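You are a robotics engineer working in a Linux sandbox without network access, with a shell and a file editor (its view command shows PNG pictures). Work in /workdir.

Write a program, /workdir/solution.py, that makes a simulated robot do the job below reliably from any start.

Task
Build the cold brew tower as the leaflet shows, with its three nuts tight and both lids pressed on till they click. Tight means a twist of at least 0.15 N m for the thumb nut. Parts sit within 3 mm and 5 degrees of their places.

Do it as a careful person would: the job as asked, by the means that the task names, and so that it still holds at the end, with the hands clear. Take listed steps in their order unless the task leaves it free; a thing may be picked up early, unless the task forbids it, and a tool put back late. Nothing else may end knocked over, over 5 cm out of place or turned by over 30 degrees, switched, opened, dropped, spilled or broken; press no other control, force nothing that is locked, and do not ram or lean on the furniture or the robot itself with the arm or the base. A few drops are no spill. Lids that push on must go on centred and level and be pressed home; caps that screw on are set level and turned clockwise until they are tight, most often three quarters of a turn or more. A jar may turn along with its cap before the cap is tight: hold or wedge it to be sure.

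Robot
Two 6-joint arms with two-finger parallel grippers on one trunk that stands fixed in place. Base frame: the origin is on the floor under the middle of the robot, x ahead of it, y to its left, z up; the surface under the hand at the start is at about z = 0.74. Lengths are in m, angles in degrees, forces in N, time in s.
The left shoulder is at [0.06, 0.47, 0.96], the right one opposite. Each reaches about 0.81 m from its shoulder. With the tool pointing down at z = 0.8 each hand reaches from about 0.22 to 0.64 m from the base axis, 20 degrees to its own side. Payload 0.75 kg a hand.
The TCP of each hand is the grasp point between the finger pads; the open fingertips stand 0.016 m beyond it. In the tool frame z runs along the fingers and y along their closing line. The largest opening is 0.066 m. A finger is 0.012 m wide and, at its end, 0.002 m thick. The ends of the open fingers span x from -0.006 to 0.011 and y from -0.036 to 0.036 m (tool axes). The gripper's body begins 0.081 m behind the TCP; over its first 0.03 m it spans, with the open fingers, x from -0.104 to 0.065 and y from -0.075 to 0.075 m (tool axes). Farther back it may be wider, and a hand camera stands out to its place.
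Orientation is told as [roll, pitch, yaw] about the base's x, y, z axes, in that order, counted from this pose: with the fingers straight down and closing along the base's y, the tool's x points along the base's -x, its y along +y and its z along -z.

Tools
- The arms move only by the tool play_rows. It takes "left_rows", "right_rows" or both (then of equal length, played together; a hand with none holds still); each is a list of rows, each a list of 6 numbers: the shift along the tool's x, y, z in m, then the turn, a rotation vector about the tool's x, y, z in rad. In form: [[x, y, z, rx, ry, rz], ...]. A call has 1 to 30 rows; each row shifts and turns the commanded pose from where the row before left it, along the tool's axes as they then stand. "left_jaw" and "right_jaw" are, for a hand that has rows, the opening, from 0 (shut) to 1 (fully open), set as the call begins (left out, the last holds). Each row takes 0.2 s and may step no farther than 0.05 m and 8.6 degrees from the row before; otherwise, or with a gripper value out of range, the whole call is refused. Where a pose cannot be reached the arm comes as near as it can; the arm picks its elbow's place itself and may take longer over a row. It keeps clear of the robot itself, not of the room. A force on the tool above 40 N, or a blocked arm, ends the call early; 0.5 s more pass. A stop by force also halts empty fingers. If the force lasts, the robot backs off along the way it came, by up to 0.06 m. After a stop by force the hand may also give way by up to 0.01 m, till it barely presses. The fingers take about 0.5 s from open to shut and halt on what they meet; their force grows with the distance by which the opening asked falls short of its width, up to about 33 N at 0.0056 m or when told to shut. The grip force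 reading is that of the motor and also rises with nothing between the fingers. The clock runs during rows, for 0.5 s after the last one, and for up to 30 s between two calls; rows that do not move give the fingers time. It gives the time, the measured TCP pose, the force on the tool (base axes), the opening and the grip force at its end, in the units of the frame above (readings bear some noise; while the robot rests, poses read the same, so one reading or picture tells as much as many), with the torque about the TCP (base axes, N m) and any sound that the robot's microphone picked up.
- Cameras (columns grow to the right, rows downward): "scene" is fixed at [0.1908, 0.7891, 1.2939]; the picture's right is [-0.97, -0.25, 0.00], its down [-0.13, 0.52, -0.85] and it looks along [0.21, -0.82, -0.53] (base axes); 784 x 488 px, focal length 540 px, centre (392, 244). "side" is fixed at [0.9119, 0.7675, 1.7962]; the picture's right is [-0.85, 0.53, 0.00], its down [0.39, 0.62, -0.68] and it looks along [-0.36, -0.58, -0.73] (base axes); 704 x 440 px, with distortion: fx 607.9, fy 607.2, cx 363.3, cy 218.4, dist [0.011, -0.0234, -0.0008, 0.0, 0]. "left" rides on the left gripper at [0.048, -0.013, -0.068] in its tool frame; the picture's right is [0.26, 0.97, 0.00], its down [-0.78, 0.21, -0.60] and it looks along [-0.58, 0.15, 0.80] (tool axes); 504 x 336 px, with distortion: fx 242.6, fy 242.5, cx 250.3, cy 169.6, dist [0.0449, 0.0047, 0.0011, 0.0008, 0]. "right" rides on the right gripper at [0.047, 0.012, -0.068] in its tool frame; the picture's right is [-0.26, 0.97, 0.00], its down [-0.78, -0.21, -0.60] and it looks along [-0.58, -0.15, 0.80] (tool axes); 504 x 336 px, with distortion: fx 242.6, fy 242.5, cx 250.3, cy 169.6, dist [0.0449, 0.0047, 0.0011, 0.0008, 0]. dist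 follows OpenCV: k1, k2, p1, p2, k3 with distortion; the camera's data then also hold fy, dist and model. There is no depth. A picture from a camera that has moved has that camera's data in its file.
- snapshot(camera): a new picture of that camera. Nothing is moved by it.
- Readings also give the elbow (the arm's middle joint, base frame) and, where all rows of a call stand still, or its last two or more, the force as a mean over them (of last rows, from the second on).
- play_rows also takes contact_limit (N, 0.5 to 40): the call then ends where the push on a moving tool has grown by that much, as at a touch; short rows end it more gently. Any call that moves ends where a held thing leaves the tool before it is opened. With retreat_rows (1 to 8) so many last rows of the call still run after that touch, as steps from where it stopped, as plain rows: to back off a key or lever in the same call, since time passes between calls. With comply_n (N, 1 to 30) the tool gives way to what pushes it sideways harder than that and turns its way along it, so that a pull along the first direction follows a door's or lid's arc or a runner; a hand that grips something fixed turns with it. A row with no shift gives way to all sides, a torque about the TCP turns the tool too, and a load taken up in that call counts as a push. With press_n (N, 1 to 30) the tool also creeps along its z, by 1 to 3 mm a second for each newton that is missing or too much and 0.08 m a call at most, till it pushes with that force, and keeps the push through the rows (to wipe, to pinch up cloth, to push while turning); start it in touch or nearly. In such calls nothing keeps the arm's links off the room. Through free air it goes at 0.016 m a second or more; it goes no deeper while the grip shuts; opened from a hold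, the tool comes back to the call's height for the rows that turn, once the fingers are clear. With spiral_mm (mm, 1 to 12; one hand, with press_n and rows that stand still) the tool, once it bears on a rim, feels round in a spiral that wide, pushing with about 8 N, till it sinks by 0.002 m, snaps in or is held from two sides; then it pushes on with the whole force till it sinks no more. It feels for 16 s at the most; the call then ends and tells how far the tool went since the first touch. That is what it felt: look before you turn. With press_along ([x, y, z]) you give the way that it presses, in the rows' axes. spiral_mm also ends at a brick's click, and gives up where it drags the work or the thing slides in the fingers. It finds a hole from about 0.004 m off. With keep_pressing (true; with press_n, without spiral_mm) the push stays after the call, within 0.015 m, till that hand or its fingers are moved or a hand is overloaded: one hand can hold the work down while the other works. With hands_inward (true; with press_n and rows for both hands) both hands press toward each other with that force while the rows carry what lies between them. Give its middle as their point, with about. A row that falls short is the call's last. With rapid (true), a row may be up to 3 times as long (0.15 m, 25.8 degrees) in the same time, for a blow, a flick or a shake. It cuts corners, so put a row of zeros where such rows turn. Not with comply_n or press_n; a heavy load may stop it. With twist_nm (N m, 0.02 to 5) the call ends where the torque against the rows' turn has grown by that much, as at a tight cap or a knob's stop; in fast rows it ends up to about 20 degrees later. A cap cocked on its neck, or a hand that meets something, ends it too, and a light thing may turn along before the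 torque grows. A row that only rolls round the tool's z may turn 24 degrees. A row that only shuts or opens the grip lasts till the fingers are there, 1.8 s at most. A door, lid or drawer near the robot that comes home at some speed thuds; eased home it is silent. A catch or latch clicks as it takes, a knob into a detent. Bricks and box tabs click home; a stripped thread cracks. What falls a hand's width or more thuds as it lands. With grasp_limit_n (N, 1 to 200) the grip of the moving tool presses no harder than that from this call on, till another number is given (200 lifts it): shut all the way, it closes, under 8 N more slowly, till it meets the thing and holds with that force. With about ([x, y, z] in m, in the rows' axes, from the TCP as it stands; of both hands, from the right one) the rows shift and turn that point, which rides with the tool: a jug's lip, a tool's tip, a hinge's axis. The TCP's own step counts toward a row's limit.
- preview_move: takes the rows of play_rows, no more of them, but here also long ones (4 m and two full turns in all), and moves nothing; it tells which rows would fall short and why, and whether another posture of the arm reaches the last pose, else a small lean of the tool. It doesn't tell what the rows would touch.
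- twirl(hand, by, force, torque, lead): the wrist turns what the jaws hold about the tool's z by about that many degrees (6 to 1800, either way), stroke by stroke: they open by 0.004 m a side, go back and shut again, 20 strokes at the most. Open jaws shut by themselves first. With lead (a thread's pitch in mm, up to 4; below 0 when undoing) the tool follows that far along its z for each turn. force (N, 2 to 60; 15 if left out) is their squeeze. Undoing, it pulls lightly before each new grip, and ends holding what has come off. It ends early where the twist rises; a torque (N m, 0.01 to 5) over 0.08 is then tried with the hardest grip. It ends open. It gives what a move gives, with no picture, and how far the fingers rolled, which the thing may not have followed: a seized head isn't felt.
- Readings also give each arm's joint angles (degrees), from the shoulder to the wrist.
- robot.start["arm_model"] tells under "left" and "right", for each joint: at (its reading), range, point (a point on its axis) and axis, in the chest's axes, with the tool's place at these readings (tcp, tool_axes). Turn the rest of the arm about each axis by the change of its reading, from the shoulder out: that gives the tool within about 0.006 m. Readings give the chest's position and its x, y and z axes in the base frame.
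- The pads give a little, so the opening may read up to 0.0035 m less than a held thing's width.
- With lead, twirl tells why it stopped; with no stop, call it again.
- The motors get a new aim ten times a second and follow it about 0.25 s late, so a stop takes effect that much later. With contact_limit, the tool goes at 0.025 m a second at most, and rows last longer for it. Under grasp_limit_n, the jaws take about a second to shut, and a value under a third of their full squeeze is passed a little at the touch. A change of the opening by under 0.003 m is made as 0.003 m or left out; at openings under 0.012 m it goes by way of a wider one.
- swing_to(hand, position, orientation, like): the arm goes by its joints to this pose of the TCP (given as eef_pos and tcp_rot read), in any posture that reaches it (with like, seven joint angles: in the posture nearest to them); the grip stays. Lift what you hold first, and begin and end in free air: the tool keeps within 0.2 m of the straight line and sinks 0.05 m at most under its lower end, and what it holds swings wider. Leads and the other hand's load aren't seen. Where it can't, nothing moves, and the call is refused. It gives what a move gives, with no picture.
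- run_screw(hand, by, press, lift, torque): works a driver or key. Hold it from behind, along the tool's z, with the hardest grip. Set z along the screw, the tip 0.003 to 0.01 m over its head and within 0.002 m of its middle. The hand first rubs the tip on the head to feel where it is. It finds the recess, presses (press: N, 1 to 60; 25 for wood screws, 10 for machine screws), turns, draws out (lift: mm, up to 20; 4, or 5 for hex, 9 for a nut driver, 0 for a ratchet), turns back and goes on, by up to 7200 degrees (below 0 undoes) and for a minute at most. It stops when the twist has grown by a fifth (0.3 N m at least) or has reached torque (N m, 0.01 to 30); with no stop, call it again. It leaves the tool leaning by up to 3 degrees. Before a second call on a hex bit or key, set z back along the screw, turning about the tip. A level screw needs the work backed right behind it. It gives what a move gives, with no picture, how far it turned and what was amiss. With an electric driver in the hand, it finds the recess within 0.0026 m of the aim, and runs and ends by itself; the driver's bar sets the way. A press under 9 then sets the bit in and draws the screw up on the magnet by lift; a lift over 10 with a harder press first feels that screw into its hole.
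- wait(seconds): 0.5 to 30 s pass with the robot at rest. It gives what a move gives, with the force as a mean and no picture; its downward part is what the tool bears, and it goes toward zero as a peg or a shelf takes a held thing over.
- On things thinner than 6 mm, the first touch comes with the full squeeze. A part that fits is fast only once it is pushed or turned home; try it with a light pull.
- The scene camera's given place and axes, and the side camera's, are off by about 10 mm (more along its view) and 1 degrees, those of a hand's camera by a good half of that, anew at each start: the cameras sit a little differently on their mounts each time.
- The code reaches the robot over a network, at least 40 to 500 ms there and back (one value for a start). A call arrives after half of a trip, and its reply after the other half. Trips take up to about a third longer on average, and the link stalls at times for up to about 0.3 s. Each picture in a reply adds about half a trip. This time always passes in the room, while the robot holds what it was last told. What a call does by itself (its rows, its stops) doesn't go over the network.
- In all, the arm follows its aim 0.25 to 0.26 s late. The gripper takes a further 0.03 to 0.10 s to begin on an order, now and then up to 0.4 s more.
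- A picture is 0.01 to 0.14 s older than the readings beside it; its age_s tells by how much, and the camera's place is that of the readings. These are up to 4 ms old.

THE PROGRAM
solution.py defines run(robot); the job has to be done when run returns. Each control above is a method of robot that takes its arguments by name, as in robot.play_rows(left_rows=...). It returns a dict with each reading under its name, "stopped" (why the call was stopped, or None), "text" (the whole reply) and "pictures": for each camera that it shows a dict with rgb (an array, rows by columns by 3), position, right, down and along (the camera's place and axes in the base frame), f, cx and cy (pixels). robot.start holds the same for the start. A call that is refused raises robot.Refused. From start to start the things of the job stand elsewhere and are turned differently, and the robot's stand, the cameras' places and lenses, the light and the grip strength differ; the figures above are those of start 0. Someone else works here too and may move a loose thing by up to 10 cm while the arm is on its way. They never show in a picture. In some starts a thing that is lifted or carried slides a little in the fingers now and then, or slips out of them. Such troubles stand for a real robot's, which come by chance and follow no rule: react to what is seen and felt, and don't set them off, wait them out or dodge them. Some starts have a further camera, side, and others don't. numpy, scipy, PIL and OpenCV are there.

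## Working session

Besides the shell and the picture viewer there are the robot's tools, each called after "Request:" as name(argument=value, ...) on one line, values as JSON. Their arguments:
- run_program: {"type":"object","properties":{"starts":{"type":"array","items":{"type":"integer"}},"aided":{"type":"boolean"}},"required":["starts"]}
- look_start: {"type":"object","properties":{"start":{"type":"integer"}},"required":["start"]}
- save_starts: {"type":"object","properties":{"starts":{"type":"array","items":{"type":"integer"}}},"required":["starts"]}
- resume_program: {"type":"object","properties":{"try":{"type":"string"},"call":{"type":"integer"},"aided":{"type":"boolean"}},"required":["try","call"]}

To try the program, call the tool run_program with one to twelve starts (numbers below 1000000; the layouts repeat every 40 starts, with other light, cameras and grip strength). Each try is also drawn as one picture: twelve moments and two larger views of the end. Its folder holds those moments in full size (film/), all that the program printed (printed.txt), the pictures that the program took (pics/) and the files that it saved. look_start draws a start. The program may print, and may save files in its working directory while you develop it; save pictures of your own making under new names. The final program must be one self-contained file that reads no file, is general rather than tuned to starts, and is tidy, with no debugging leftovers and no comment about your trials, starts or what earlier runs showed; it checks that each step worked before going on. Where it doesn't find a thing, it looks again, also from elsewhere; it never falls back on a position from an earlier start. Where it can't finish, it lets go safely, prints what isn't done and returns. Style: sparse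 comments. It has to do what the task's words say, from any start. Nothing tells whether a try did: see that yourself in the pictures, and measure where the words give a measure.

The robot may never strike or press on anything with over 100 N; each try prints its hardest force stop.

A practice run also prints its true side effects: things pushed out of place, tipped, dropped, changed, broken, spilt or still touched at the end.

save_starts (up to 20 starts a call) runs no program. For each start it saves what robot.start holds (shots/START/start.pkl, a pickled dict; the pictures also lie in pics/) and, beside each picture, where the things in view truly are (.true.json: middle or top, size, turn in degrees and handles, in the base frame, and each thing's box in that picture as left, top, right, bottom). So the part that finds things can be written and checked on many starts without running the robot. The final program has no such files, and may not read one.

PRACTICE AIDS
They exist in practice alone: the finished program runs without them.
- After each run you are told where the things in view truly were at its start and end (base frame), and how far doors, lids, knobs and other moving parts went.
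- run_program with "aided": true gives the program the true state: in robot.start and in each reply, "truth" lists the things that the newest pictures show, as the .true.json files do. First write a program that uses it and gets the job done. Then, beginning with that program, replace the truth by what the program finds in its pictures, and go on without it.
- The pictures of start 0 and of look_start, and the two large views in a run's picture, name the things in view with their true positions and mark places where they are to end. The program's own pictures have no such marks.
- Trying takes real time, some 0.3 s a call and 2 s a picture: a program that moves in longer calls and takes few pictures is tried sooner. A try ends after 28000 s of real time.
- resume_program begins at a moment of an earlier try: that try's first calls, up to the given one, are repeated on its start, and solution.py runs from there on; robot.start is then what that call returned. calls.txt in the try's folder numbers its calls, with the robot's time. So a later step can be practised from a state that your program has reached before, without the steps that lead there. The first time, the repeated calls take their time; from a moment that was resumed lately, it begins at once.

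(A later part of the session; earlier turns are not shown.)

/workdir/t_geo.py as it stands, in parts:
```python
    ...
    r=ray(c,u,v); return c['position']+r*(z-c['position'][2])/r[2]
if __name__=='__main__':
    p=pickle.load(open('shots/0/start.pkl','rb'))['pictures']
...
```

View /workdir/runs/003_start0/film.png

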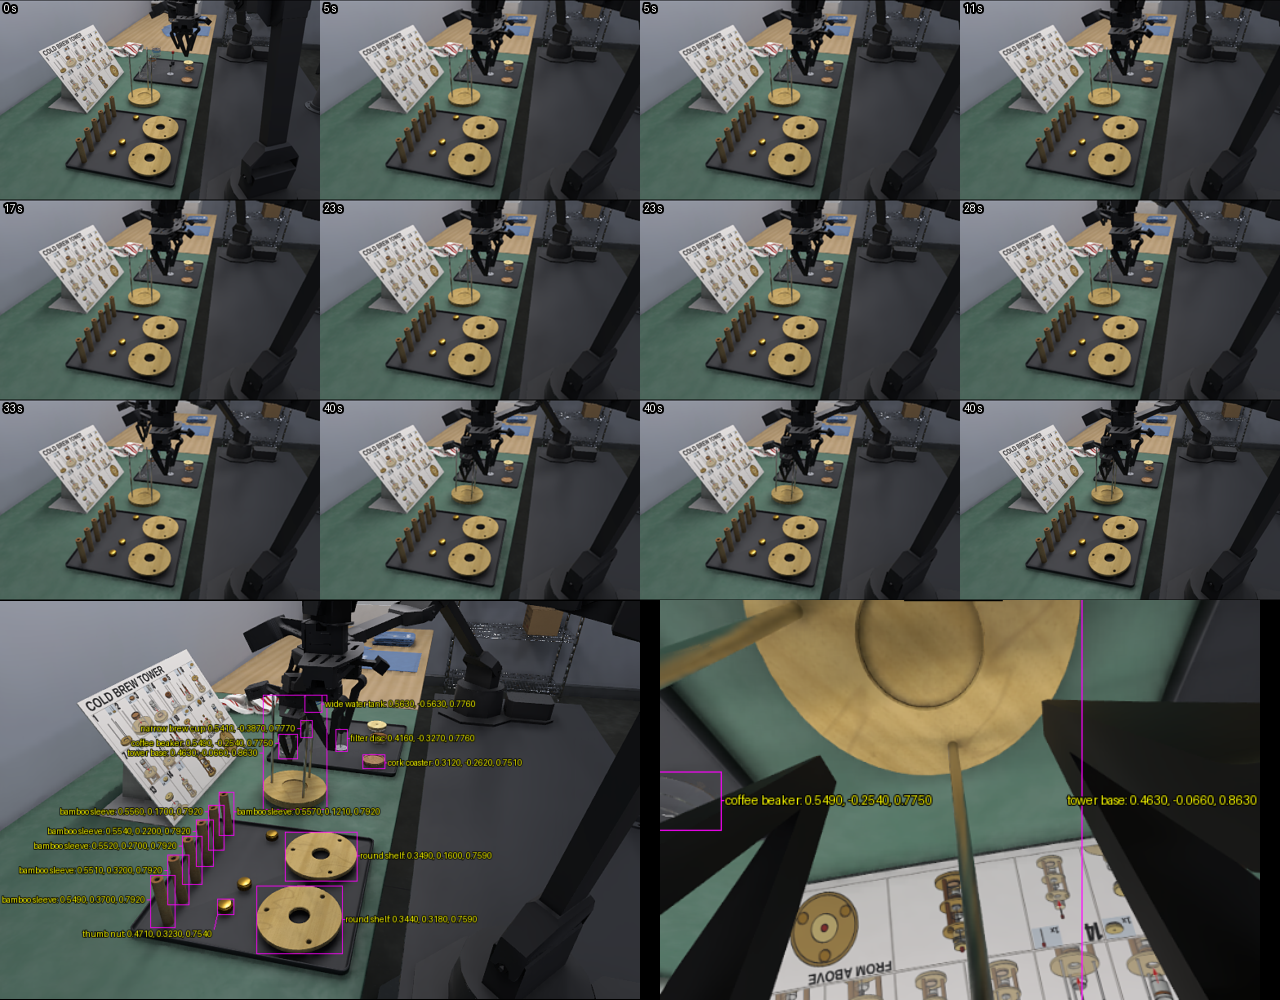

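```bash
cd /workdir; which gcc g++ cc clang; python3 -m pip list 2>/dev/null | head -40; python3 --version
mkdir -p dev; cat > dev/kin.py <<'E'
import numpy as np
from scipy.spatial.transform import Rotation as Rot
R0=np.diag([-1.,1,-1])
def rpy(a): return Rot.from_euler('xyz',a,degrees=True).as_matrix()@R0
def to_rpy(R): return Rot.from_matrix(R@R0.T).as_euler('xyz',degrees=True)
def Rx(a): c,s=np.cos(a),np.sin(a); return np.array([[1,0,0],[0,c,-s],[0,s,c]])
def Ry(a): c,s=np.cos(a),np.sin(a); return np.array([[c,0,s],[0,1,0],[-s,0,c]])
def Rz(a): c,s=np.cos(a),np.sin(a); return np.array([[c,-s,0],[s,c,0],[0,0,1]])
SH={'left':np.array([.06,.47,.9599]),'right':np.array([.06,-.47,.9599])}
SG={'left':np.array([-1,1,1,-1,1,-1.]),'right':np.ones(6)}
UP=np.hypot(.3,.06);BEND=np.arctan2(.06,.3);FORE=.3;HAND=.1997
def readq(o,h): return np.radians(np.delete(o[h+'_joint angles'],2))*SG[h]
def fk(h,q,full=False):
    A=Rz(q[0]);B=A@Ry(q[1]);e=SH[h]+B@[.06,0,.3];C=B@Ry(q[2]);w=e+C[:,2]*FORE
    D=C@Rz(q[3]);E=D@Ry(q[4]);R=E@Rz(q[5]);p=w+R[:,2]*HAND
    if full: return p,R,[SH[h],SH[h],e,w,w,w],[A[:,2],A[:,1],A[:,1],C[:,2],D[:,1],R[:,2]]
    return p,R
def ik(h,p,R,like=None):
    w=p-R[:,2]*HAND-SH[h];d=np.linalg.norm(w)
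    if d>UP+FORE-1e-4: return None
    q0=np.arctan2(w[1],w[0]);el=np.arctan2(np.hypot(w[0],w[1]),w[2])
    a=np.arccos((UP**2+d*d-FORE**2)/(2*UP*d));b=np.arccos((FORE**2+d*d-UP**2)/(2*FORE*d))
    q1=el-a-BEND;q2=el+b-q1
    M=(Rz(q0)@Ry(q1+q2)).T@R
    q3=np.arctan2(M[1,2],M[0,2]) if np.hypot(M[0,2],M[1,2])>1e-6 else 0.
    ref=0 if like is None else like[3]
    q3=ref+(q3-ref+np.pi/2)%np.pi-np.pi/2
    N=Rz(q3).T@M;q4=np.arctan2(N[0,2],N[2,2]);N=Ry(q4).T@N
    return np.array([q0,q1,q2,q3,q4,np.arctan2(N[1,0],N[0,0])])
def aim(az,tilt,roll=0): return Rz(np.radians(az))@Ry(-np.radians(tilt))@R0@Rz(np.radians(roll))
def radial(h,p): return np.degrees(np.arctan2(p[1]-SH[h][1],p[0]-SH[h][0]))
E
cd dev; python3 -c "
from kin import *
import pickle
np.set_printoptions(precision=4,suppress=True,linewidth=200)
for s in range(0,40,3):
  o=pickle.load(open(f'../shots/{s}/start.pkl','rb'))
  for h in SH:
    q=np.radians(np.delete(o['arm_model'][h]['at'],2))*SG[h]
    p,R=fk(h,q);Rr=rpy(o[h+'_tcp_rot']);c=o['pictures'][h]
    print(s,h,o[h+'_eef_pos'],(p-o[h+'_eef_pos'])*1000,np.degrees(Rot.from_matrix(R@Rr.T).as_rotvec()).round(2),np.degrees(ik(h,p,R)-q).round(2).max(),R.T@(c['position']-p),R.T@c['along'],c['f'],c['cx'],c['cy'],o['chest position'][2])
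"
```

```text
Python 3.13.15
0 left [0.2663, 0.1137, 1.0613] [ 0.2313 -0.2672 -0.3766] [-0.01  0.06 -0.06] 0.0 [ 0.0495 -0.0129 -0.0695] [-0.5772  0.1524  0.8023] 242.6 250.3 169.6 0.9599
0 right [0.34, -0.0938, 1.0079] [ 0.061   0.3121 -0.1584] [0.03 0.09 0.09] -0.0 [ 0.0475  0.0108 -0.0683] [-0.5774 -0.1543  0.8017] 242.6 250.3 169.6 0.9599
3 left [0.3317, 0.1213, 0.9963] [ 0.1909 -0.3266 -0.1094] [-0.01  0.06 -0.01] 0.0 [ 0.0468 -0.0137 -0.0693] [-0.5772  0.153   0.8021] 242.6 250.3 169.6 0.96
3 right [0.359, -0.2128, 0.9882] [ 0.1756  0.0408 -0.1069] [-0.01  0.05  0.  ] -0.0 [ 0.0466  0.0125 -0.0682] [-0.5774 -0.1534  0.802 ] 242.6 250.3 169.6 0.96
6 left [0.3082, 0.1748, 1.0734] [ 0.3574 -0.4439  0.0098] [-0.05  0.02 -0.03] 0.0 [ 0.0476 -0.0104 -0.0692] [-0.5776  0.1531  0.8019] 242.6 250.3 169.6 0.9599
6 right [0.2815, -0.0639, 1.0854] [ 0.0902  0.2803 -0.143 ] [-0.03  0.03  0.06] -0.0 [ 0.0491  0.013  -0.0686] [-0.5779 -0.1536  0.8015] 242.6 250.3 169.6 0.9599
9 left [0.2919, 0.7467, 0.9846] [ 0.4941  0.227  -0.1181] [-0.05  0.01 -0.08] 0.0 [ 0.0476 -0.0117 -0.0688] [-0.5774  0.1544  0.8017] 242.6 250.3 169.6 0.9602
9 right [0.3378, -0.1009, 1.0173] [ 0.2515  0.4967 -0.1788] [ 0.01  0.03 -0.01] -0.0 [ 0.0486  0.0131 -0.0682] [-0.5773 -0.1524  0.8022] 242.6 250.3 169.6 0.9602
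12 left [0.3227, 0.146, 1.0512] [ 0.1015 -0.4015 -0.1225] [-0.02  0.08 -0.09] -0.0 [ 0.0469 -0.0112 -0.0689] [-0.5784  0.1522  0.8014] 242.6 250.3 169.6 0.9601
12 right [0.3433, -0.08, 1.0281] [ 0.2408  0.4962 -0.2701] [-0.03  0.01  0.09] 0.0 [ 0.0483  0.0135 -0.0684] [-0.5778 -0.1541  0.8015] 242.6 250.3 169.6 0.9601
15 left [0.3312, 0.124, 1.0334] [ 0.0576 -0.2749 -0.1426] [-0.01  0.09 -0.07] -0.0 [ 0.0484 -0.0107 -0.0687] [-0.5767  0.1529  0.8024] 242.6 250.3 169.6 0.96
15 right [0.3266, -0.1343, 1.0409] [ 0.2543  0.4955 -0.2426] [-0.03  0.07  0.  ] 0.0 [ 0.0489  0.0123 -0.0684] [-0.5765 -0.1533  0.8027] 242.6 250.3 169.6 0.96
18 left [0.3185, 0.1541, 1.0304] [ 0.4532 -0.4109 -0.1666] [ 0.04  0.09 -0.09] 0.0 [ 0.0483 -0.0133 -0.0688] [-0.5769  0.1543  0.8021] 242.6 250.3 169.6 0.9598
18 right [0.2635, -0.12, 1.0893] [ 0.1562  0.221  -0.0176] [0.02 0.03 0.08] 0.0 [ 0.0468  0.0117 -0.0683] [-0.5772 -0.1518  0.8024] 242.6 250.3 169.6 0.9598
21 left [0.3576, 0.2164, 1.0547] [ 0.0752 -0.0561 -0.0819] [ 0.01  0.07 -0.09] -0.0 [ 0.0497 -0.0126 -0.069 ] [-0.5792  0.1522  0.8008] 242.6 250.3 169.6 0.9599
21 right [0.3315, -0.121, 1.0436] [ 0.2888  0.1721 -0.3031] [-0.04  0.05  0.05] 0.0 [ 0.048   0.011  -0.0684] [-0.5786 -0.1543  0.8009] 242.6 250.3 169.6 0.9599
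24 left [0.3097, 0.1723, 1.0481] [ 0.1326 -0.3042 -0.0504] [-0.03  0.03 -0.01] -0.0 [ 0.0463 -0.0133 -0.069 ] [-0.577   0.1538  0.8022] 242.6 250.3 169.6 0.9599
24 right [0.2809, -0.067, 1.0843] [ 0.1342  0.3821 -0.3062] [0.01 0.08 0.04] 0.0 [ 0.0466  0.013  -0.0684] [-0.5773 -0.1526  0.8022] 242.6 250.3 169.6 0.9599
27 left [0.3095, 0.1729, 1.0751] [ 0.1367 -0.4054 -0.117 ] [-0.01  0.05 -0.07] -0.0 [ 0.0468 -0.0136 -0.0692] [-0.5773  0.1516  0.8024] 242.6 250.3 169.6 0.9599
27 right [0.2834, -0.0498, 1.0436] [ 0.2971  0.2582 -0.1992] [0.   0.02 0.08] 0.0 [ 0.0462  0.0126 -0.0685] [-0.5772 -0.1544  0.8019] 242.6 250.3 169.6 0.9599
30 left [0.404, 0.2637, 0.9969] [ 0.2917 -0.2443 -0.1973] [-0.03  0.02 -0.09] 0.0 [ 0.0461 -0.0126 -0.0693] [-0.5773  0.1532  0.8021] 242.6 250.3 169.6 0.96
30 right [0.2791, -0.0744, 1.0411] [-0.0092  0.4582 -0.2923] [-0.01  0.07  0.05] 0.0 [ 0.0465  0.0134 -0.0683] [-0.5771 -0.1536  0.8021] 242.6 250.3 169.6 0.96
33 left [0.3311, 0.2564, 1.0813] [ 0.3868 -0.3345 -0.1572] [ 0.    0.06 -0.03] 0.0 [ 0.0463 -0.0113 -0.0692] [-0.5777  0.1534  0.8016] 242.6 250.3 169.6 0.9598
33 right [0.3473, -0.0501, 0.958] [ 0.2913  0.1653 -0.2242] [0.02 0.09 0.04] 0.0 [ 0.0481  0.0138 -0.0686] [-0.5775 -0.153   0.8019] 242.6 250.3 169.6 0.9598
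36 left [0.3597, 0.6718, 0.9788] [ 0.1648  0.3261 -0.1234] [-0.04  0.05 -0.06] 0.0 [ 0.048  -0.0117 -0.0688] [-0.5777  0.1531  0.8017] 242.6 250.3 169.6 0.9599
36 right [0.3681, -0.279, 1.0061] [ 0.2113  0.1415 -0.0737] [-0.02 -0.    0.08] 0.0 [ 0.0487  0.0126 -0.0681] [-0.5775 -0.1536  0.8018] 242.6 250.3 169.6 0.9599
39 left [0.3233, 0.1433, 0.9908] [ 0.2637 -0.3229 -0.0161] [-0.    0.02 -0.04] 0.0 [ 0.048  -0.0104 -0.069 ] [-0.5749  0.1537  0.8037] 242.6 250.3 169.6 0.9602
39 right [0.3401, -0.0901, 0.9912] [ 0.119   0.4672 -0.2328] [0.02 0.08 0.04] 0.0 [ 0.0492  0.0128 -0.0686] [-0.5755 -0.1528  0.8035] 242.6 250.3 169.6 0.9602which: no gcc in (/usr/local/sbin:/usr/local/bin:/usr/sbin:/usr/bin:/sbin:/bin)
which: no g++ in (/usr/local/sbin:/usr/local/bin:/usr/sbin:/usr/bin:/sbin:/bin)
which: no cc in (/usr/local/sbin:/usr/local/bin:/usr/sbin:/usr/bin:/sbin:/bin)
which: no clang in (/usr/local/sbin:/usr/local/bin:/usr/sbin:/usr/bin:/sbin:/bin)
```

```bash
cd /workdir/dev; cat > base.py <<'E'
import time,pickle
np.set_printoptions(precision=4,suppress=True,linewidth=200)
LOG=[]
class Arm:
    def __init__(s,robot,h):
        s.r=robot;s.h=h;s.o=robot.start
        s.p=np.array(robot.start[h+'_eef_pos']);s.R=rpy(robot.start[h+'_tcp_rot']);s.q=ik(h,s.p,s.R)
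    def rows(s,poses,**kw):
        rows=[]
        for p,R in poses:
            rows.append([float(x) for x in list(s.R.T@(p-s.p))+list(Rot.from_matrix(s.R.T@R).as_rotvec())]);s.p,s.R=p,R
        for i in range(0,len(rows),30):
            s.o=o=s.r.play_rows(**{s.h+'_rows':rows[i:i+30]},**kw)
        LOG.append(dict(kind='move',h=s.h,p=s.p,R=s.R,kw=kw,o={k:v for k,v in o.items() if k!='pictures'}))
        h=s.h
        print(h[0],s.p.round(4),'err',(1000*(np.array(o[h+'_eef_pos'])-s.p)).round(1),np.degrees(Rot.from_matrix(rpy(o[h+'_tcp_rot'])@s.R.T).as_rotvec()).round(1),'F',o[h+'_wrist_force'],'q',np.delete(o[h+'_joint angles'],2),'w',o[h+'_grip_width'],'t',o['time'],o['stopped'])
        return o
    def go(s,p,R=None,step=0.04,still=0,**kw):
        p=np.array(p,float);R=s.R if R is None else R
        assert ik(s.h,p,R) is not None,('reach',p)
        rv=Rot.from_matrix(s.R.T@R).as_rotvec()
        n=max(1,int(np.ceil(max(np.linalg.norm(p-s.p)/step,np.linalg.norm(rv)/0.12))))
        poses=[(s.p+(p-s.p)*i/n,s.R@Rot.from_rotvec(rv*i/n).as_matrix()) for i in range(1,n+1)]
        return s.rows(poses+[poses[-1]]*still,**kw)
    def jgo(s,p,R,still=1,**kw):
        q0=ik(s.h,s.p,s.R,s.q);q1=ik(s.h,np.array(p,float),R,q0*0)
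        assert q1 is not None,('reach',p)
        n=1
        while 1:
            P=[fk(s.h,q0+(q1-q0)*i/n) for i in range(n+1)]
            if all(np.linalg.norm(a[0]-b[0])<.04 and Rot.from_matrix(a[1].T@b[1]).magnitude()<.13 for a,b in zip(P,P[1:])) and abs(q1-q0).max()/n<.2: break
            n+=1
        s.q=q1
        return s.rows(P[1:]+[P[-1]]*still,**kw)
    def snap(s,tag='',cam=None):
        cam=cam or s.h
        o=s.r.snapshot(camera=cam)
        LOG.append(dict(kind='pic',tag=tag,cam=cam,h=s.h,pic=o['pictures'][cam],o={k:v for k,v in s.o.items() if k!='pictures'},truth=o.get('truth')))
        return o['pictures'][cam]
def dump():
    pickle.dump(LOG,open('log.pkl','wb'))
E
cat > ex2.py <<'E'
def run(robot):
  try:
    L=Arm(robot,'left');R=Arm(robot,'right')
    R.jgo([.28,-.15,1.06],aim(60,20))
    L.jgo([.30,.10,1.02],aim(0,0))
    R.jgo([.30,-.06,1.05],aim(90,54))
    R.snap('grip_side')
    L.go([.30,.10,.96]);R.snap('grip_side2')
    L.go([.30,.10,1.05]);R.snap('grip_side3')
    L.jgo([.30,.12,1.02],aim(-90,0));R.snap('grip_front');L.snap('open')
    L.go([.30,.07,1.05]);R.snap('grip_front2')
    L.go(L.p,still=3,left_jaw=.5);R.snap('grip_front3');L.snap('half')
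    L.go(L.p,still=3,left_jaw=0);R.snap('grip_front4');L.snap('shut')
    L.go(L.p,still=3,left_jaw=1)
    L.jgo([.36,.3,1.02],aim(-20,0))
    R.jgo([.33,-.2,1.06],aim(45,30))
    # rod tips
    R.jgo([.40,-.12,1.01],aim(46,45));R.snap('tips')
    R.jgo([.405,-.09,1.005],aim(48,30));R.snap('tips2')
    R.jgo([.37,-.17,1.03],aim(45,10));R.snap('tower')
    R.jgo([.37,-.17,.9],aim(45,10));R.snap('tower2')
    R.jgo([.39,-.15,.85],aim(45,30));R.snap('tower3')
    for n,p in [('coaster',(.312,-.262,.79)),('lid1',(.31,-.39,.80)),('lid2',(.31,-.47,.80))]:
        R.jgo([p[0],p[1],.88],aim(radial('right',p),0));R.go(p);R.snap(n);R.go([p[0],p[1],.88])
    for n,p in [('needle',(.40,-.461,.87)),('filter',(.39,-.335,.84)),('beaker',(.53,-.262,.835)),('cup',(.52,-.39,.84)),('tank',(.54,-.56,.84))]:
        R.jgo([p[0],p[1],.92],aim(radial('right',p),0));R.go(p);R.snap(n);R.go([p[0],p[1],.92])
    for n,p in [('tank',(.535,-.56,.80)),('cup',(.515,-.39,.80)),('beaker',(.525,-.265,.80))]:
        R.jgo([p[0],p[1],.95],aim(radial('right',p),20));R.go([p[0],p[1],.84]);R.snap(n+'b');R.go([p[0],p[1],.95])
    # leaflet
    for p in [(.70,-.30,.95),(.68,-.20,.95),(.66,-.30,.86)]:
        R.jgo(p,aim(radial('right',p)+10,35));R.snap('leaf')
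    R.jgo([.55,-.3,.95],aim(20,30));R.jgo([.36,-.3,1.02],aim(20,0))
    for n,p in [('shelf',(.344,.318,.83)),('shelf',(.349,.16,.83)),('nut',(.471,.323,.79)),('sleeve',(.549,.37,.865)),('sleeve',(.53,.27,.87))]:
        L.jgo([p[0],p[1],.92],aim(radial('left',p),0));L.go(p);L.snap(n);L.go([p[0],p[1],.92])
    L.jgo([.53,.32,.92],aim(-15,45));L.go([.52,.33,.84]);L.snap('sleeve45')
    L.go([.42,.35,.84]);L.snap('sleeve45');L.go([.42,.35,.95])
    L.jgo([.62,.13,.98],aim(-40,40));L.snap('leaf')
    L.jgo([.4,.3,1.0],aim(-20,0))
  finally: dump()
E
cat > mk.sh <<'E'
#!/bin/sh
cd /workdir/dev; cat "$@" > ../solution.py
E
chmod +x mk.sh; ./mk.sh kin.py base.py ex2.py
cat > dry.py <<'E'
import sys,pickle,numpy as np
sys.path.insert(0,'/workdir')
import solution as S
class Rb:
    start=pickle.load(open('/workdir/shots/0/start.pkl','rb'))
    def __getattr__(s,n): return lambda **k: s.start
S.dump=lambda:0
S.print=lambda *a:0
S.run(Rb());print('ok')
E
python3 dry.py
```

```text
ok
```

Request:
run_program(starts=[0])

```text
start 0: the program ran to its end; ended at 121 s after 113 calls; force stops 0; side effects: none; picture: runs/004_start0/film.png
truly, at the start (base frame, m): tower base middle [0.48, -0.045, 0.858], turned 57.0 degrees; bamboo sleeve middle [0.549, 0.37, 0.792], turned 92.0 degrees; bamboo sleeve middle [0.551, 0.32, 0.792], turned 92.0 degrees; bamboo sleeve middle [0.552, 0.27, 0.792], turned 92.0 degrees; bamboo sleeve middle [0.554, 0.22, 0.792], turned 92.0 degrees; bamboo sleeve middle [0.556, 0.17, 0.792], turned 92.0 degrees; bamboo sleeve middle [0.557, 0.121, 0.792], turned 92.0 degrees; round shelf middle [0.344, 0.318, 0.759], turned -88.0 degrees; round shelf middle [0.349, 0.16, 0.759], turned -88.0 degrees; cork coaster middle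 [0.312, -0.262, 0.751], turned 90.0 degrees; coffee beaker middle [0.549, -0.254, 0.775], turned 72.0 degrees; narrow brew cup middle [0.541, -0.387, 0.777], turned -105.0 degrees; filter disc middle [0.416, -0.327, 0.776], turned -153.0 degrees; wide water tank middle [0.563, -0.563, 0.776], turned -40.0 degrees; drip needle middle [0.431, -0.461, 0.789], turned 90.0 degrees; thumb nut middle [0.471, 0.323, 0.754], turned 92.0 degrees
truly, at the end (base frame, m): tower base middle [0.48, -0.045, 0.858], turned 57.0 degrees; bamboo sleeve middle [0.549, 0.37, 0.792], turned 92.0 degrees; bamboo sleeve middle [0.551, 0.32, 0.792], turned 92.0 degrees; bamboo sleeve middle [0.552, 0.27, 0.792], turned 92.0 degrees; bamboo sleeve middle [0.554, 0.22, 0.792], turned 92.0 degrees; bamboo sleeve middle [0.556, 0.17, 0.792], turned 92.0 degrees; bamboo sleeve middle [0.557, 0.121, 0.792], turned 92.0 degrees; round shelf middle [0.344, 0.318, 0.759], turned -88.0 degrees; round shelf middle [0.349, 0.16, 0.759], turned -88.0 degrees; cork coaster middle [0.411, -0.253, 0.751], turned 92.0 degrees; coffee beaker middle [0.549, -0.254, 0.775], turned 72.0 degrees; narrow brew cup middle [0.541, -0.387, 0.777], turned -105.0 degrees; filter disc middle [0.416, -0.327, 0.776], turned -153.0 degrees; wide water tank middle [0.563, -0.563, 0.776], turned -40.0 degrees; drip needle middle [0.431, -0.461, 0.789], turned 90.0 degrees; thumb nut middle [0.471, 0.323, 0.754], turned 92.0 degrees
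7  61.6   0. ] w 0.0657 t 91.8 None
l [0.349 0.16  0.92 ] err [-2.   2.3 -0. ] [-0.3  0.4  0.3] F [-4.0, 4.2, -0.7] q [46.7 16.5 95.2  0.5 68.3 -0.2] w 0.0657 t 93.6 None
l [0.349 0.16  0.83 ] err [ 2.6 -2.5  6. ] [-0.9 -0.2  0.3] F [1.7, -0.9, 1.9] q [ 46.8  24.6 100.4   0.6  54.2  -0.3] w 0.0657 t 94.8 None
l [0.349 0.16  0.92 ] err [ -2.4   2.7 -10. ] [0.5 1.1 0.2] F [0.1, 1.4, -2.7] q [46.8 17.7 95.4  0.5 68.  -0.2] w 0.0657 t 96.2 None
l [0.471 0.323 0.92 ] err [-4.8 -1.1 -2.7] [-0.7  0.7 -0. ] F [-5.4, 1.1, -1.3] q [19.6 18.9 92.1  1.  69.4 -0.5] w 0.0657 t 98.2 None
l [0.471 0.323 0.79 ] err [ 2.6 -3.6  4.8] [-0.9 -0.1  0.2] F [1.7, -1.1, 1.6] q [19.7 31.5 97.9  1.  50.3 -0.5] w 0.0657 t 99.6 None
l [0.471 0.323 0.92 ] err [ -3.5  -1.4 -12.2] [-0.3  1.8 -0. ] F [-0.6, 0.2, -3.0] q [19.6 20.6 91.4  0.9 69.7 -0.5] w 0.0657 t 101.1 None
l [0.549 0.37  0.92 ] err [-3.7 -3.5 -3.6] [-0.6  0.7 -0.3] F [-7.1, 1.0, -1.3] q [11.7 31.2 72.2  0.7 77.2 -0.4] w 0.0657 t 102.6 None
l [0.549 0.37  0.865] err [ 0.6 -5.2  2.2] [-0.9 -0.  -0.2] F [1.7, -0.8, 2.6] q [11.8 34.6 76.   0.9 69.2 -0.4] w 0.0657 t 103.6 None
l [0.549 0.37  0.92 ] err [ -4.7  -3.6 -16.5] [-0.5  2.1 -0.2] F [-0.9, 0.3, -3.0] q [11.7 32.7 72.2  0.9 77.1 -0.4] w 0.0657 t 104.7 None
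l [0.53 0.27 0.92] err [-2.9 -1.5 -1.8] [-0.6  0.6  0.1] F [-7.5, 3.4, -1.7] q [23.  33.6 67.7  0.8 79.  -0.2] w 0.0657 t 106.2 None
l [0.53 0.27 0.87] err [ 0.5 -3.1  3.4] [-0.9 -0.1  0. ] F [1.1, -0.3, 2.0] q [23.  36.4 71.7  0.8 71.5 -0.2] w 0.0657 t 107.2 None
l [0.53 0.27 0.92] err [ -3.9  -1.1 -15.6] [-0.   2.   0.1] F [-1.7, -0.4, -3.4] q [23.  35.1 67.8  0.8 78.9 -0.2] w 0.0657 t 108.3 None
l [0.53 0.32 0.92] err [-0.9 -4.6 -7.7] [-0.4  1.3 -0.2] F [5.3, -2.5, -2.1] q [ 19.1  11.8 116.3 -14.9   8.5  18.1] w 0.0657 t 110.9 None
l [0.52 0.33 0.84] err [ 6.8 -9.4 45.7] [-1.   0.6 -0.6] F [0.7, -1.1, 2.1] q [ 18.2  14.6 119.3 -36.    1.8  38.5] w 0.0657 t 112.4 None
l [0.42 0.35 0.84] err [ 92.3 -25.5  36.5] [-0.6  2.  -0.7] F [5.2, -2.9, -1.6] q [ 18.2  13.8 122.  -40.9   1.3  43.4] w 0.0657 t 113.7 None
l [0.42 0.35 0.95] err [ 91.8 -25.  -69.8] [-0.9  1.8 -0.3] F [4.1, -1.2, -2.4] q [ 18.2  13.2 122.2 -40.8   1.5  43.7] w 0.0657 t 115.0 None
l [0.62 0.13 0.98] err [ 81.1  12.6 -61.9] [-0.1  0.8  5.5] F [-6.1, 2.7, 0.1] q [ 25.3  65.6  16.3   7.3  59.4 -10.6] w 0.0657 t 117.9 None
l [0.4 0.3 1. ] err [ 66.6 -13.9 -65.1] [-0.   1.2  4.6] F [6.6, -3.0, -1.5] q [24.1 20.7 85.7  0.6 74.6  8.5] w 0.0657 t 120.5 None
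```

```bash
cd /workdir; ls runs/004_start0; cut -c1-170 runs/004_start0/printed.txt | head -62; python3 -c "
import pickle
L=pickle.load(open('runs/004_start0/log.pkl','rb'))
M=[l for l in L if l['kind']=='move']
print(M[-5]['o']['text'][-500:]);print(M[-4]['o']['text'][-500:]);print([k for k in M[-5]['o']])
print([(i,l['tag']) for i,l in enumerate([l for l in L if l['kind']=='pic'])])
"
```

```text
calls.txt
film
film.png
log.pkl
pics
printed.txt
solution.py
r [ 0.28 -0.15  1.06] err [ 2.  -1.2 -1.9] [-0.1  0.1 -0.8] F [3.2, 3.7, 2.0] q [ 54.3  -7.2 100.8   1.8  66.6  -5.4] w 0.066 t 2.6 None
l [0.3  0.1  1.02] err [-1.4 -1.6  4.6] [-0.7 -0.2  0.1] F [0.0, -1.4, 1.7] q [57.2 15.9 75.6  0.2 87.8 57.2] w 0.066 t 3.8 None
r [ 0.3  -0.06  1.05] err [-1.8  0.1  5.9] [ 0.4 -0.3  0.3] F [-0.8, 1.2, 2.2] q [ 46.1  -0.5 107.6  55.7  43.  -76.8] w 0.066 t 6.4 None
l [0.3  0.1  0.96] err [-1.1 -1.9  5.8] [-0.7 -0.2 -0. ] F [0.2, -1.8, 0.7] q [57.2 17.3 84.8  0.3 77.1 57.1] w 0.066 t 7.6 None
l [0.3  0.1  1.05] err [ -1.5  -0.7 -11. ] [0.9 0.8 0.1] F [-0.3, 0.9, -2.5] q [57.1 17.1 71.1  0.3 93.  57.1] w 0.066 t 9.0 None
l [0.3  0.12 1.02] err [-0.3 -3.  -3.9] [0.4 0.5 0.2] F [2.1, -4.6, 0.9] q [ 55.7  13.8  80.3   0.1  86.5 -34.1] w 0.066 t 12.6 None
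l [0.3  0.07 1.05] err [-0.2  3.2 -1.2] [ 0.   0.2 -0.2] F [-3.1, 6.4, -3.3] q [ 58.8  21.6  62.2   0.1  96.3 -31.4] w 0.066 t 13.9 None
l [0.3  0.07 1.05] err [0.5 1.9 0. ] [-0.1  0.1 -0.1] F [-1.6, 4.4, -2.0] q [ 58.8  21.9  61.7   0.1  96.5 -31.4] w 0.033 t 15.6 None
l [0.3  0.07 1.05] err [ 0.8  2.2 -0.3] [ 0.3  0.2 -0.1] F [-3.9, 6.4, -3.1] q [ 58.8  22.1  61.4   0.   96.8 -31.4] w 0.0 t 18.0 None
l [0.3  0.07 1.05] err [ 0.9  1.8 -0.2] [ 0.2  0.1 -0.1] F [-2.1, 4.9, -1.0] q [ 58.8  22.1  61.4   0.   96.8 -31.4] w 0.0657 t 20.1 None
l [0.36 0.3  1.02] err [-0.3 -2.1 -2. ] [-0.4  0.4 -0.4] F [4.9, -2.4, 1.7] q [ 29.5  -1.9 100.4   0.6  81.8   9. ] w 0.0657 t 22.9 None
r [ 0.33 -0.2   1.06] err [-0.5  1.5 -1.5] [ 0.  -0.   0.9] F [3.4, 3.1, 0.9] q [ 45.  -14.1 110.6   0.5  53.5  -1.1] w 0.066 t 25.5 None
r [ 0.4  -0.12  1.01] err [-1.5 -3.9 -1.1] [-0.5  0.2 -0.1] F [-3.0, -4.2, -0.6] q [ 45.6   0.9 110.1   0.1  24.5  -0.4] w 0.066 t 27.1 None
r [ 0.405 -0.09   1.005] err [ 0.1 -4.  -0.4] [ 0.1  0.1 -0.2] F [-3.5, -4.7, -1.2] q [47.3 11.4 91.   0.5 47.6 -0.6] w 0.066 t 28.7 None
r [ 0.37 -0.17  1.03] err [-2.1  0.5 -8. ] [-0.5  0.8 -0.1] F [0.1, 0.8, -2.0] q [44.1  7.9 87.7  0.4 75.3 -0.9] w 0.066 t 30.2 None
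r [ 0.37 -0.17  0.9 ] err [-0.2  2.2  6.1] [ 0.6 -0.4 -0.2] F [0.1, 0.0, 2.3] q [ 44.1  13.5 103.3   0.5  52.5  -1. ] w 0.066 t 32.0 None
r [ 0.39 -0.15  0.85] err [-0.5  4.   6.5] [ 0.8 -0.2  0.5] F [-0.9, 1.0, 1.7] q [ 44.   16.  116.7   3.8  16.7  -4.7] w 0.066 t 33.8 None
r [ 0.312 -0.262  0.88 ] err [ 0.7  3.6 -1. ] [0.4 0.  0.8] F [2.8, 3.1, -1.3] q [ 39.7   5.  120.7   0.4  54.1  -0.8] w 0.066 t 35.8 None
r [ 0.312 -0.262  0.79 ] err [2.4 4.2 5.6] [ 0.8 -0.6  0.6] F [0.9, -0.6, 1.3] q [ 39.7  16.5 125.3   0.4  37.3  -0.8] w 0.066 t 37.0 None
r [ 0.312 -0.262  0.88 ] err [-3.1  0.4 -5.6] [-0.1  0.6  0.7] F [-0.1, 0.0, -2.6] q [ 39.7   5.1 121.7   0.4  53.8  -0.8] w 0.066 t 38.3 None
r [ 0.31 -0.39  0.88] err [ 0.8  3.2 -1.5] [0.7 0.3 0.4] F [4.1, 1.4, 0.1] q [ 17.8  -5.7 134.1   1.   51.8  -1. ] w 0.066 t 40.0 None
r [ 0.31 -0.39  0.8 ] err [4.  3.9 3.5] [ 1.  -0.5  0.2] F [1.4, 0.4, 1.5] q [ 17.7   6.9 138.7   1.4  33.6  -1.3] w 0.066 t 41.0 None
r [ 0.31 -0.39  0.88] err [-3.9  2.  -5. ] [0.7 0.7 0.4] F [-0.6, 1.1, -2.1] q [ 17.8  -5.8 135.1   1.1  51.2  -1. ] w 0.066 t 42.2 None
r [ 0.31 -0.47  0.88] err [ 1.2  4.7 -1.9] [1.  0.2 0.2] F [3.6, 0.5, -1.6] q [  0.3  -7.9 136.5   1.2  51.6  -0.7] w 0.066 t 43.7 None
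r [ 0.31 -0.47  0.8 ] err [3.1 4.6 3.1] [ 1.  -0.5  0.1] F [0.7, 0.7, 2.4] q [  0.2   5.2 141.4   1.8  32.9  -1.4] w 0.066 t 44.7 None
r [ 0.31 -0.47  0.88] err [-2.6  4.8 -6.8] [1.1 0.7 0.7] F [-0.1, -0.5, -2.1] q [  0.2  -7.5 137.4   1.4  51.   -1.4] w 0.066 t 45.8 None
r [ 0.4   -0.461  0.92 ] err [-1.6  0.6 -1.3] [ 1.2  0.2 -0.4] F [-4.3, -1.6, -0.9] q [  0.9   2.6 114.9   1.4  62.8  -0.9] w 0.066 t 47.3 None
r [ 0.4   -0.461  0.87 ] err [2.3 1.8 2.8] [ 1.  -0.4 -0.1] F [-0.1, 0.3, 1.5] q [  1.3   7.7 118.5   1.2  53.6  -0.9] w 0.066 t 48.3 None
r [ 0.4   -0.461  0.92 ] err [-2.9  2.3 -8.5] [ 1.1  1.2 -0. ] F [0.2, -0.7, -2.5] q [  1.3   3.6 115.2   1.2  62.4  -0.8] w 0.066 t 49.5 None
r [ 0.39  -0.335  0.92 ] err [-2.2  0.3  0.4] [ 1.   0.3 -0. ] F [-3.5, -1.6, -1.0] q [ 21.9   5.1 111.4   1.1  63.6  -0.8] w 0.066 t 51.1 None
r [ 0.39  -0.335  0.84 ] err [2.9 1.5 5.1] [ 0.9 -0.2 -0.3] F [1.0, 0.2, 0.5] q [ 21.9  13.6 116.4   1.1  49.5  -0.8] w 0.066 t 52.1 None
r [ 0.39  -0.335  0.92 ] err [-2.4  0.4 -7. ] [ 0.5  1.3 -0.1] F [1.0, 0.2, -2.5] q [ 21.9   6.3 111.3   1.1  63.5  -0.8] w 0.066 t 53.5 None
r [ 0.53  -0.262  0.92 ] err [-1.4 -1.6  0.7] [0.5 0.2 0. ] F [-6.9, -3.8, -0.6] q [23.6 34.1 66.5  0.5 79.6 -0.4] w 0.066 t 55.3 None
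r [ 0.53  -0.262  0.835] err [1.9 0.8 6. ] [ 0.8  0.  -0.2] F [0.8, -0.7, 2.2] q [23.6 39.6 72.4  0.8 67.7 -0.4] w 0.066 t 56.5 None
r [ 0.53  -0.262  0.92 ] err [ -2.3  -0.7 -13.6] [ 0.   1.9 -0.1] F [0.6, 0.1, -2.5] q [23.6 35.9 66.   0.8 79.9 -0.4] w 0.066 t 57.9 None
r [ 0.52 -0.39  0.92] err [-0.5  2.1 -8.6] [ 0.6  1.2 -0.1] F [6.8, 1.5, -0.5] q [ 9.8 26.1 81.9  0.8 73.2 -0.3] w 0.066 t 59.5 None
r [ 0.52 -0.39  0.84] err [1.7 2.6 4.3] [ 0.8 -0.2 -0.3] F [1.0, 0.5, 1.5] q [ 9.8 30.8 87.8  0.9 61.2 -0.3] w 0.066 t 60.5 None
r [ 0.52 -0.39  0.92] err [ -3.1   1.9 -13.6] [ 0.6  1.7 -0.1] F [0.4, 0.1, -1.5] q [ 9.8 26.2 82.7  0.9 72.7 -0.3] w 0.066 t 61.9 None
r [ 0.54 -0.56  0.92] err [-2.4  3.9 -4.8] [ 1.4  0.4 -0.2] F [-4.9, 1.9, -0.2] q [-10.8  29.1  76.    1.3  75.6  -0.4] w 0.066 t 63.7 None
r [ 0.54 -0.56  0.84] err [ 0.9  2.7 -0.3] [ 1.3 -0.2 -0.3] F [0.8, 0.2, 2.1] q [-10.8  34.7  81.6   1.4  63.7  -0.5] w 0.066 t 64.9 None
r [ 0.54 -0.56  0.92] err [ -3.4   4.4 -17.5] [ 1.7  1.6 -0. ] F [1.6, 0.1, -2.2] q [-10.8  30.5  76.2   1.4  75.2  -0.6] w 0.066 t 66.3 None
r [ 0.535 -0.56   0.95 ] err [  0.    4.7 -11.7] [1.7 1.2 0.2] F [5.8, -0.9, 0.0] q [-10.8  15.7  94.8   1.8  51.1  -1. ] w 0.066 t 67.7 None
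r [ 0.535 -0.56   0.84 ] err [0.7 4.3 0.8] [ 1.4  0.  -0.1] F [-0.2, 0.1, 0.7] q [-10.8  24.1 103.    2.5  33.3  -1.6] w 0.066 t 68.9 None
r [ 0.535 -0.56   0.95 ] err [ -2.4   5.7 -15.8] [1.8 1.7 0.8] F [1.2, 0.4, -2.6] q [-10.8  15.7  95.4   2.   50.9  -1.6] w 0.066 t 70.3 None
r [ 0.515 -0.39   0.95 ] err [-0.7  0.7 -7.3] [ 0.9  1.2 -0.1] F [3.6, 1.1, -1.0] q [  9.6  11.4 100.2   1.4  49.5  -0.8] w 0.066 t 72.1 None
r [ 0.515 -0.39   0.84 ] err [1.3 0.6 4.6] [ 1.1  0.1 -0.7] F [1.0, -0.6, 2.3] q [  9.6  20.5 108.3   1.8  31.2  -0.9] w 0.066 t 73.3 None
r [ 0.515 -0.39   0.95 ] err [ -3.6   1.1 -11.3] [0.9 1.7 0. ] F [0.4, -0.3, -2.4] q [  9.7  11.4 100.9   1.5  49.3  -0.9] w 0.066 t 74.7 None
r [ 0.525 -0.265  0.95 ] err [-1.2 -1.   1. ] [0.4 0.5 0. ] F [-4.6, -2.5, -0.8] q [23.5 18.6 88.2  0.9 53.6 -0.7] w 0.066 t 76.3 None
r [ 0.525 -0.265  0.84 ] err [2.1 0.6 5.5] [ 0.6 -0.1 -0.1] F [1.1, -1.1, 1.6] q [23.5 27.5 96.1  0.8 36.2 -0.7] w 0.066 t 77.5 None
r [ 0.525 -0.265  0.95 ] err [ -2.6  -0.7 -12.5] [-0.1  1.6  0.1] F [0.5, -1.1, -2.6] q [23.6 19.8 88.7  0.8 53.  -0.7] w 0.066 t 78.9 None
r [ 0.7  -0.3   0.95] err [-2.4  1.7 -1.5] [ 0.8  0.9 -0. ] F [-4.3, -0.4, 1.1] q [ 12.8  43.8  50.4   9.6  52.5 -15.4] w 0.066 t 80.7 None
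r [ 0.68 -0.2   0.95] err [-2.4  1.2 -1. ] [0.3 0.4 0.2] F [-10.3, -3.7, -1.8] q [ 21.5  48.1  42.4   8.9  55.7 -15. ] w 0.066 t 82.3 None
r [ 0.66 -0.3   0.86] err [ -3.5   3.2 -14.9] [ 0.6  2.  -0.1] F [8.6, 2.1, -1.5] q [ 13.7  41.8  74.3  14.8  32.1 -22. ] w 0.066 t 84.0 None
r [ 0.55 -0.3   0.95] err [ 1.4  0.6 -7.2] [0.5 1.  0.2] F [6.1, 1.1, -1.1] q [18.5 17.  95.   2.6 38.9 -3.1] w 0.066 t 85.8 None
r [ 0.36 -0.3   1.02] err [ 1.8  0.3 -1.9] [0.5 0.2 0. ] F [4.0, 2.4, 0.8] q [ 29.1  -2.  100.4   0.5  81.5   9. ] w 0.066 t 87.8 None
l [0.344 0.318 0.92 ] err [-0.1 -4.4  3.5] [-0.8 -0.2  0.2] F [1.1, -1.8, 1.7] q [ 28.5  -0.8 118.1   0.7  62.2   0.1] w 0.0657 t 89.2 None
l [0.344 0.318 0.83 ] err [ 1.4 -5.1  4.1] [-0.7 -0.2  0.3] F [1.2, -0.4, 2.0] q [ 28.5  10.  124.7   0.7  44.7   0. ] w 0.0657 t 90.4 None
l [0.344 0.318 0.92 ] err [-5.1 -1.  -7.4] [-0.1  1.2  0.1] F [-1.1, -0.1, -2.4] q [ 28.4   0.2 119.2   0.7  61.6   0. ] w 0.0657 t 91.8 None
l [0.349 0.16  0.92 ] err [-2.   2.3 -0. ] [-0.3  0.4  0.3] F [-4.0, 4.2, -0.7] q [46.7 16.5 95.2  0.5 68.3 -0.2] w 0.0657 t 93.6 None
l [0.349 0.16  0.83 ] err [ 2.6 -2.5  6. ] [-0.9 -0.2  0.3] F [1.7, -0.9, 1.9] q [ 46.8  24.6 100.4   0.6  54.2  -0.3] w 0.0657 t 94.8 None
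l [0.349 0.16  0.92 ] err [ -2.4   2.7 -10. ] [0.5 1.1 0.2] F [0.1, 1.4, -2.7] q [46.8 17.7 95.4  0.5 68.  -0.2] w 0.0657 t 96.2 None
l [0.471 0.323 0.92 ] err [-4.8 -1.1 -2.7] [-0.7  0.7 -0. ] F [-5.4, 1.1, -1.3] q [19.6 18.9 92.1  1.  69.4 -0.5] w 0.0657 t 98.2 None
s posture; short by 0.016 m and 0.0 degrees)
right_eef_pos: [0.3598, -0.3003, 1.0187]
right_tcp_rot: [0.6, 0.0, 20.0]
right_wrist_force: [2.2, 0.8, 0.0]
right_wrist_torque: [-0.04, -0.02, 0.04]
right_grip_width: 0.066
right_grip_force: 0.0
right_joint angles: [29.2, -2.3, 0.0, 100.6, 0.6, 81.6, 9.1]
right_elbow: [0.102, -0.447, 1.2621]
left joints allow a turn about the tool's z of: [290.0, -130.0]
chest position: [0.0, 0.0, 0.9599]
chest axes: [[1.0, 0.0, 0.0], [0.0, 1.0, 0.0], [0.0, 0.0, 1.0]]
is posture; short by 0.02 m and 0.0 degrees)
right_eef_pos: [0.3597, -0.3003, 1.0187]
right_tcp_rot: [0.6, 0.0, 20.0]
right_wrist_force: [1.9, 0.4, -0.2]
right_wrist_torque: [0.01, -0.03, 0.03]
right_grip_width: 0.066
right_grip_force: 0.1
right_joint angles: [29.2, -2.3, 0.0, 100.6, 0.6, 81.6, 9.1]
right_elbow: [0.102, -0.447, 1.2621]
left joints allow a turn about the tool's z of: [350.0, -170.0]
chest position: [0.0, 0.0, 0.9599]
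chest axes: [[1.0, 0.0, 0.0], [0.0, 1.0, 0.0], [0.0, 0.0, 1.0]]
['stopped', 'text', 'time', 'left_eef_pos', 'left_tcp_rot', 'left_wrist_force', 'left_wrist_torque', 'left_grip_width', 'left_grip_force', 'left_joint angles', 'left_elbow', 'left hand out of reach, approached as far as the arm can', 'right_eef_pos', 'right_tcp_rot', 'right_wrist_force', 'right_wrist_torque', 'right_grip_width', 'right_grip_force', 'right_joint angles', 'right_elbow', "left joints allow a turn about the tool's z of", 'chest position', 'chest axes']
[(0, 'grip_side'), (1, 'grip_side2'), (2, 'grip_side3'), (3, 'grip_front'), (4, 'open'), (5, 'grip_front2'), (6, 'grip_front3'), (7, 'half'), (8, 'grip_front4'), (9, 'shut'), (10, 'tips'), (11, 'tips2'), (12, 'tower'), (13, 'tower2'), (14, 'tower3'), (15, 'coaster'), (16, 'lid1'), (17, 'lid2'), (18, 'needle'), (19, 'filter'), (20, 'beaker'), (21, 'cup'), (22, 'tank'), (23, 'tankb'), (24, 'cupb'), (25, 'beakerb'), (26, 'leaf'), (27, 'leaf'), (28, 'leaf'), (29, 'shelf'), (30, 'shelf'), (31, 'nut'), (32, 'sleeve'), (33, 'sleeve'), (34, 'sleeve45'), (35, 'sleeve45'), (36, 'leaf')]
```

```bash
cd /workdir; cat > dev/mont.py <<'E'
import pickle,sys,cv2,numpy as np
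def mont(ims,cols,out,labels=None,scale=1):
    T=[]
    for i,im in enumerate(ims):
        im=cv2.resize(im,None,fx=scale,fy=scale,interpolation=cv2.INTER_CUBIC) if scale!=1 else im.copy()
        if labels: cv2.putText(im,str(labels[i]),(4,16),0,.55,(0,255,255),1,cv2.LINE_AA)
        T.append(im)
    H=max(t.shape[0] for t in T);W=max(t.shape[1] for t in T)
    T=[cv2.copyMakeBorder(t,0,H-t.shape[0]+2,0,W-t.shape[1]+2,0) for t in T]
    while len(T)%cols: T.append(T[0]*0)
    cv2.imwrite(out,np.vstack([np.hstack(T[i:i+cols]) for i in range(0,len(T),cols)]))
def gam(im,g=.6): return (255*(im/255.)**g).astype(np.uint8)
if __name__=='__main__':
    run,idx,cols,scale=sys.argv[1],eval(sys.argv[2]),int(sys.argv[3]),float(sys.argv[4])
    g=float(sys.argv[5]) if len(sys.argv)>5 else 1
    P=[l for l in pickle.load(open(f'/workdir/runs/{run}/log.pkl','rb')) if l['kind']=='pic']
    mont([gam(P[i]['pic']['rgb'][::-1,::-1,::-1] if P[i]['cam'] in('left','right') else P[i]['pic']['rgb'][:,:,::-1],g) for i in idx],cols,'/workdir/pics/m.png',[f"{i} {P[i]['tag']}" for i in idx],scale)
E
python3 -c "
import pickle
L=pickle.load(open('runs/004_start0/log.pkl','rb'))
M=[l for l in L if l['kind']=='move']
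for i in (-5,-4,-3): print(M[i]['o']['left hand out of reach, approached as far as the arm can'])
"; python3 dev/mont.py 004_start0 '[0,1,2,3,5,8,4,7,9]' 3 1 .6
```

```text
row 2 (row 2: the arm can't take that pose from this posture; short by 0.016 m and 0.0 degrees)
row 1 (row 1: the arm can't take that pose from this posture; short by 0.02 m and 0.0 degrees)
row 1 (row 1: the arm can't take that pose from this posture; short by 0.032 m and 0.0 degrees)
```

View /workdir/pics/m.png

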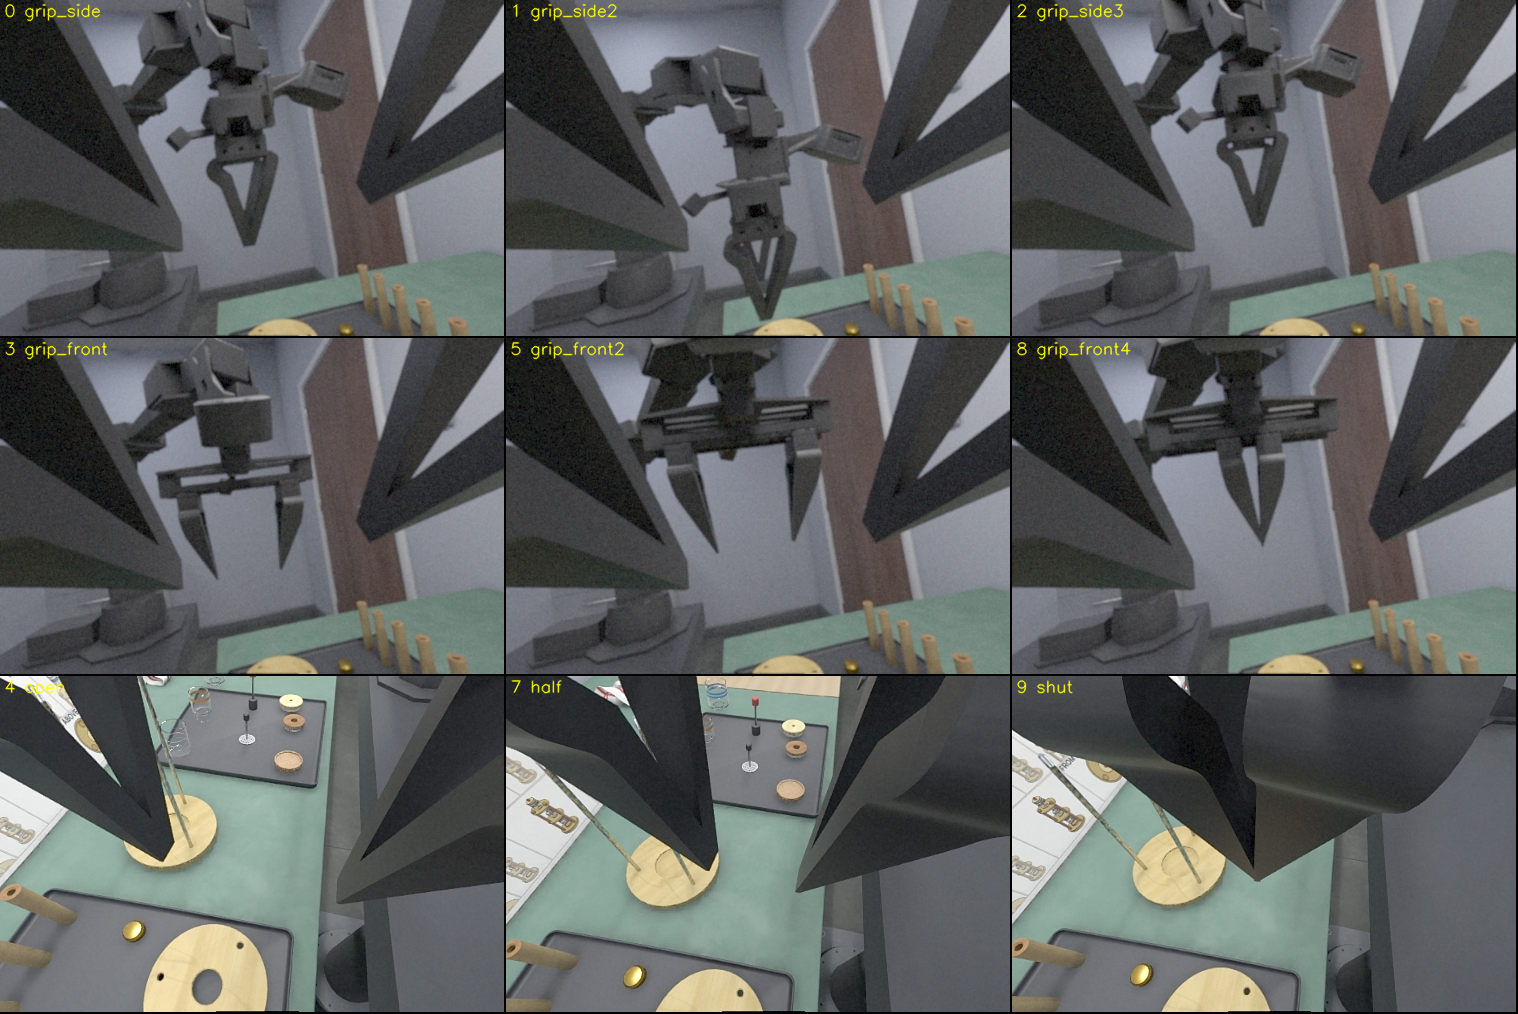

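```bash
cd /workdir; python3 dev/mont.py 004_start0 'range(10,19)' 3 1 .8; cp pics/m.png pics/m0.png; python3 dev/mont.py 004_start0 '[19,20,21,22,23,24,25,29,31,32,33,34]' 3 1 .8; cp pics/m.png pics/m1.png;  python3 dev/mont.py 004_start0 '[26,27,28,36]' 2 1.6 1
```

```text
(no output)
```

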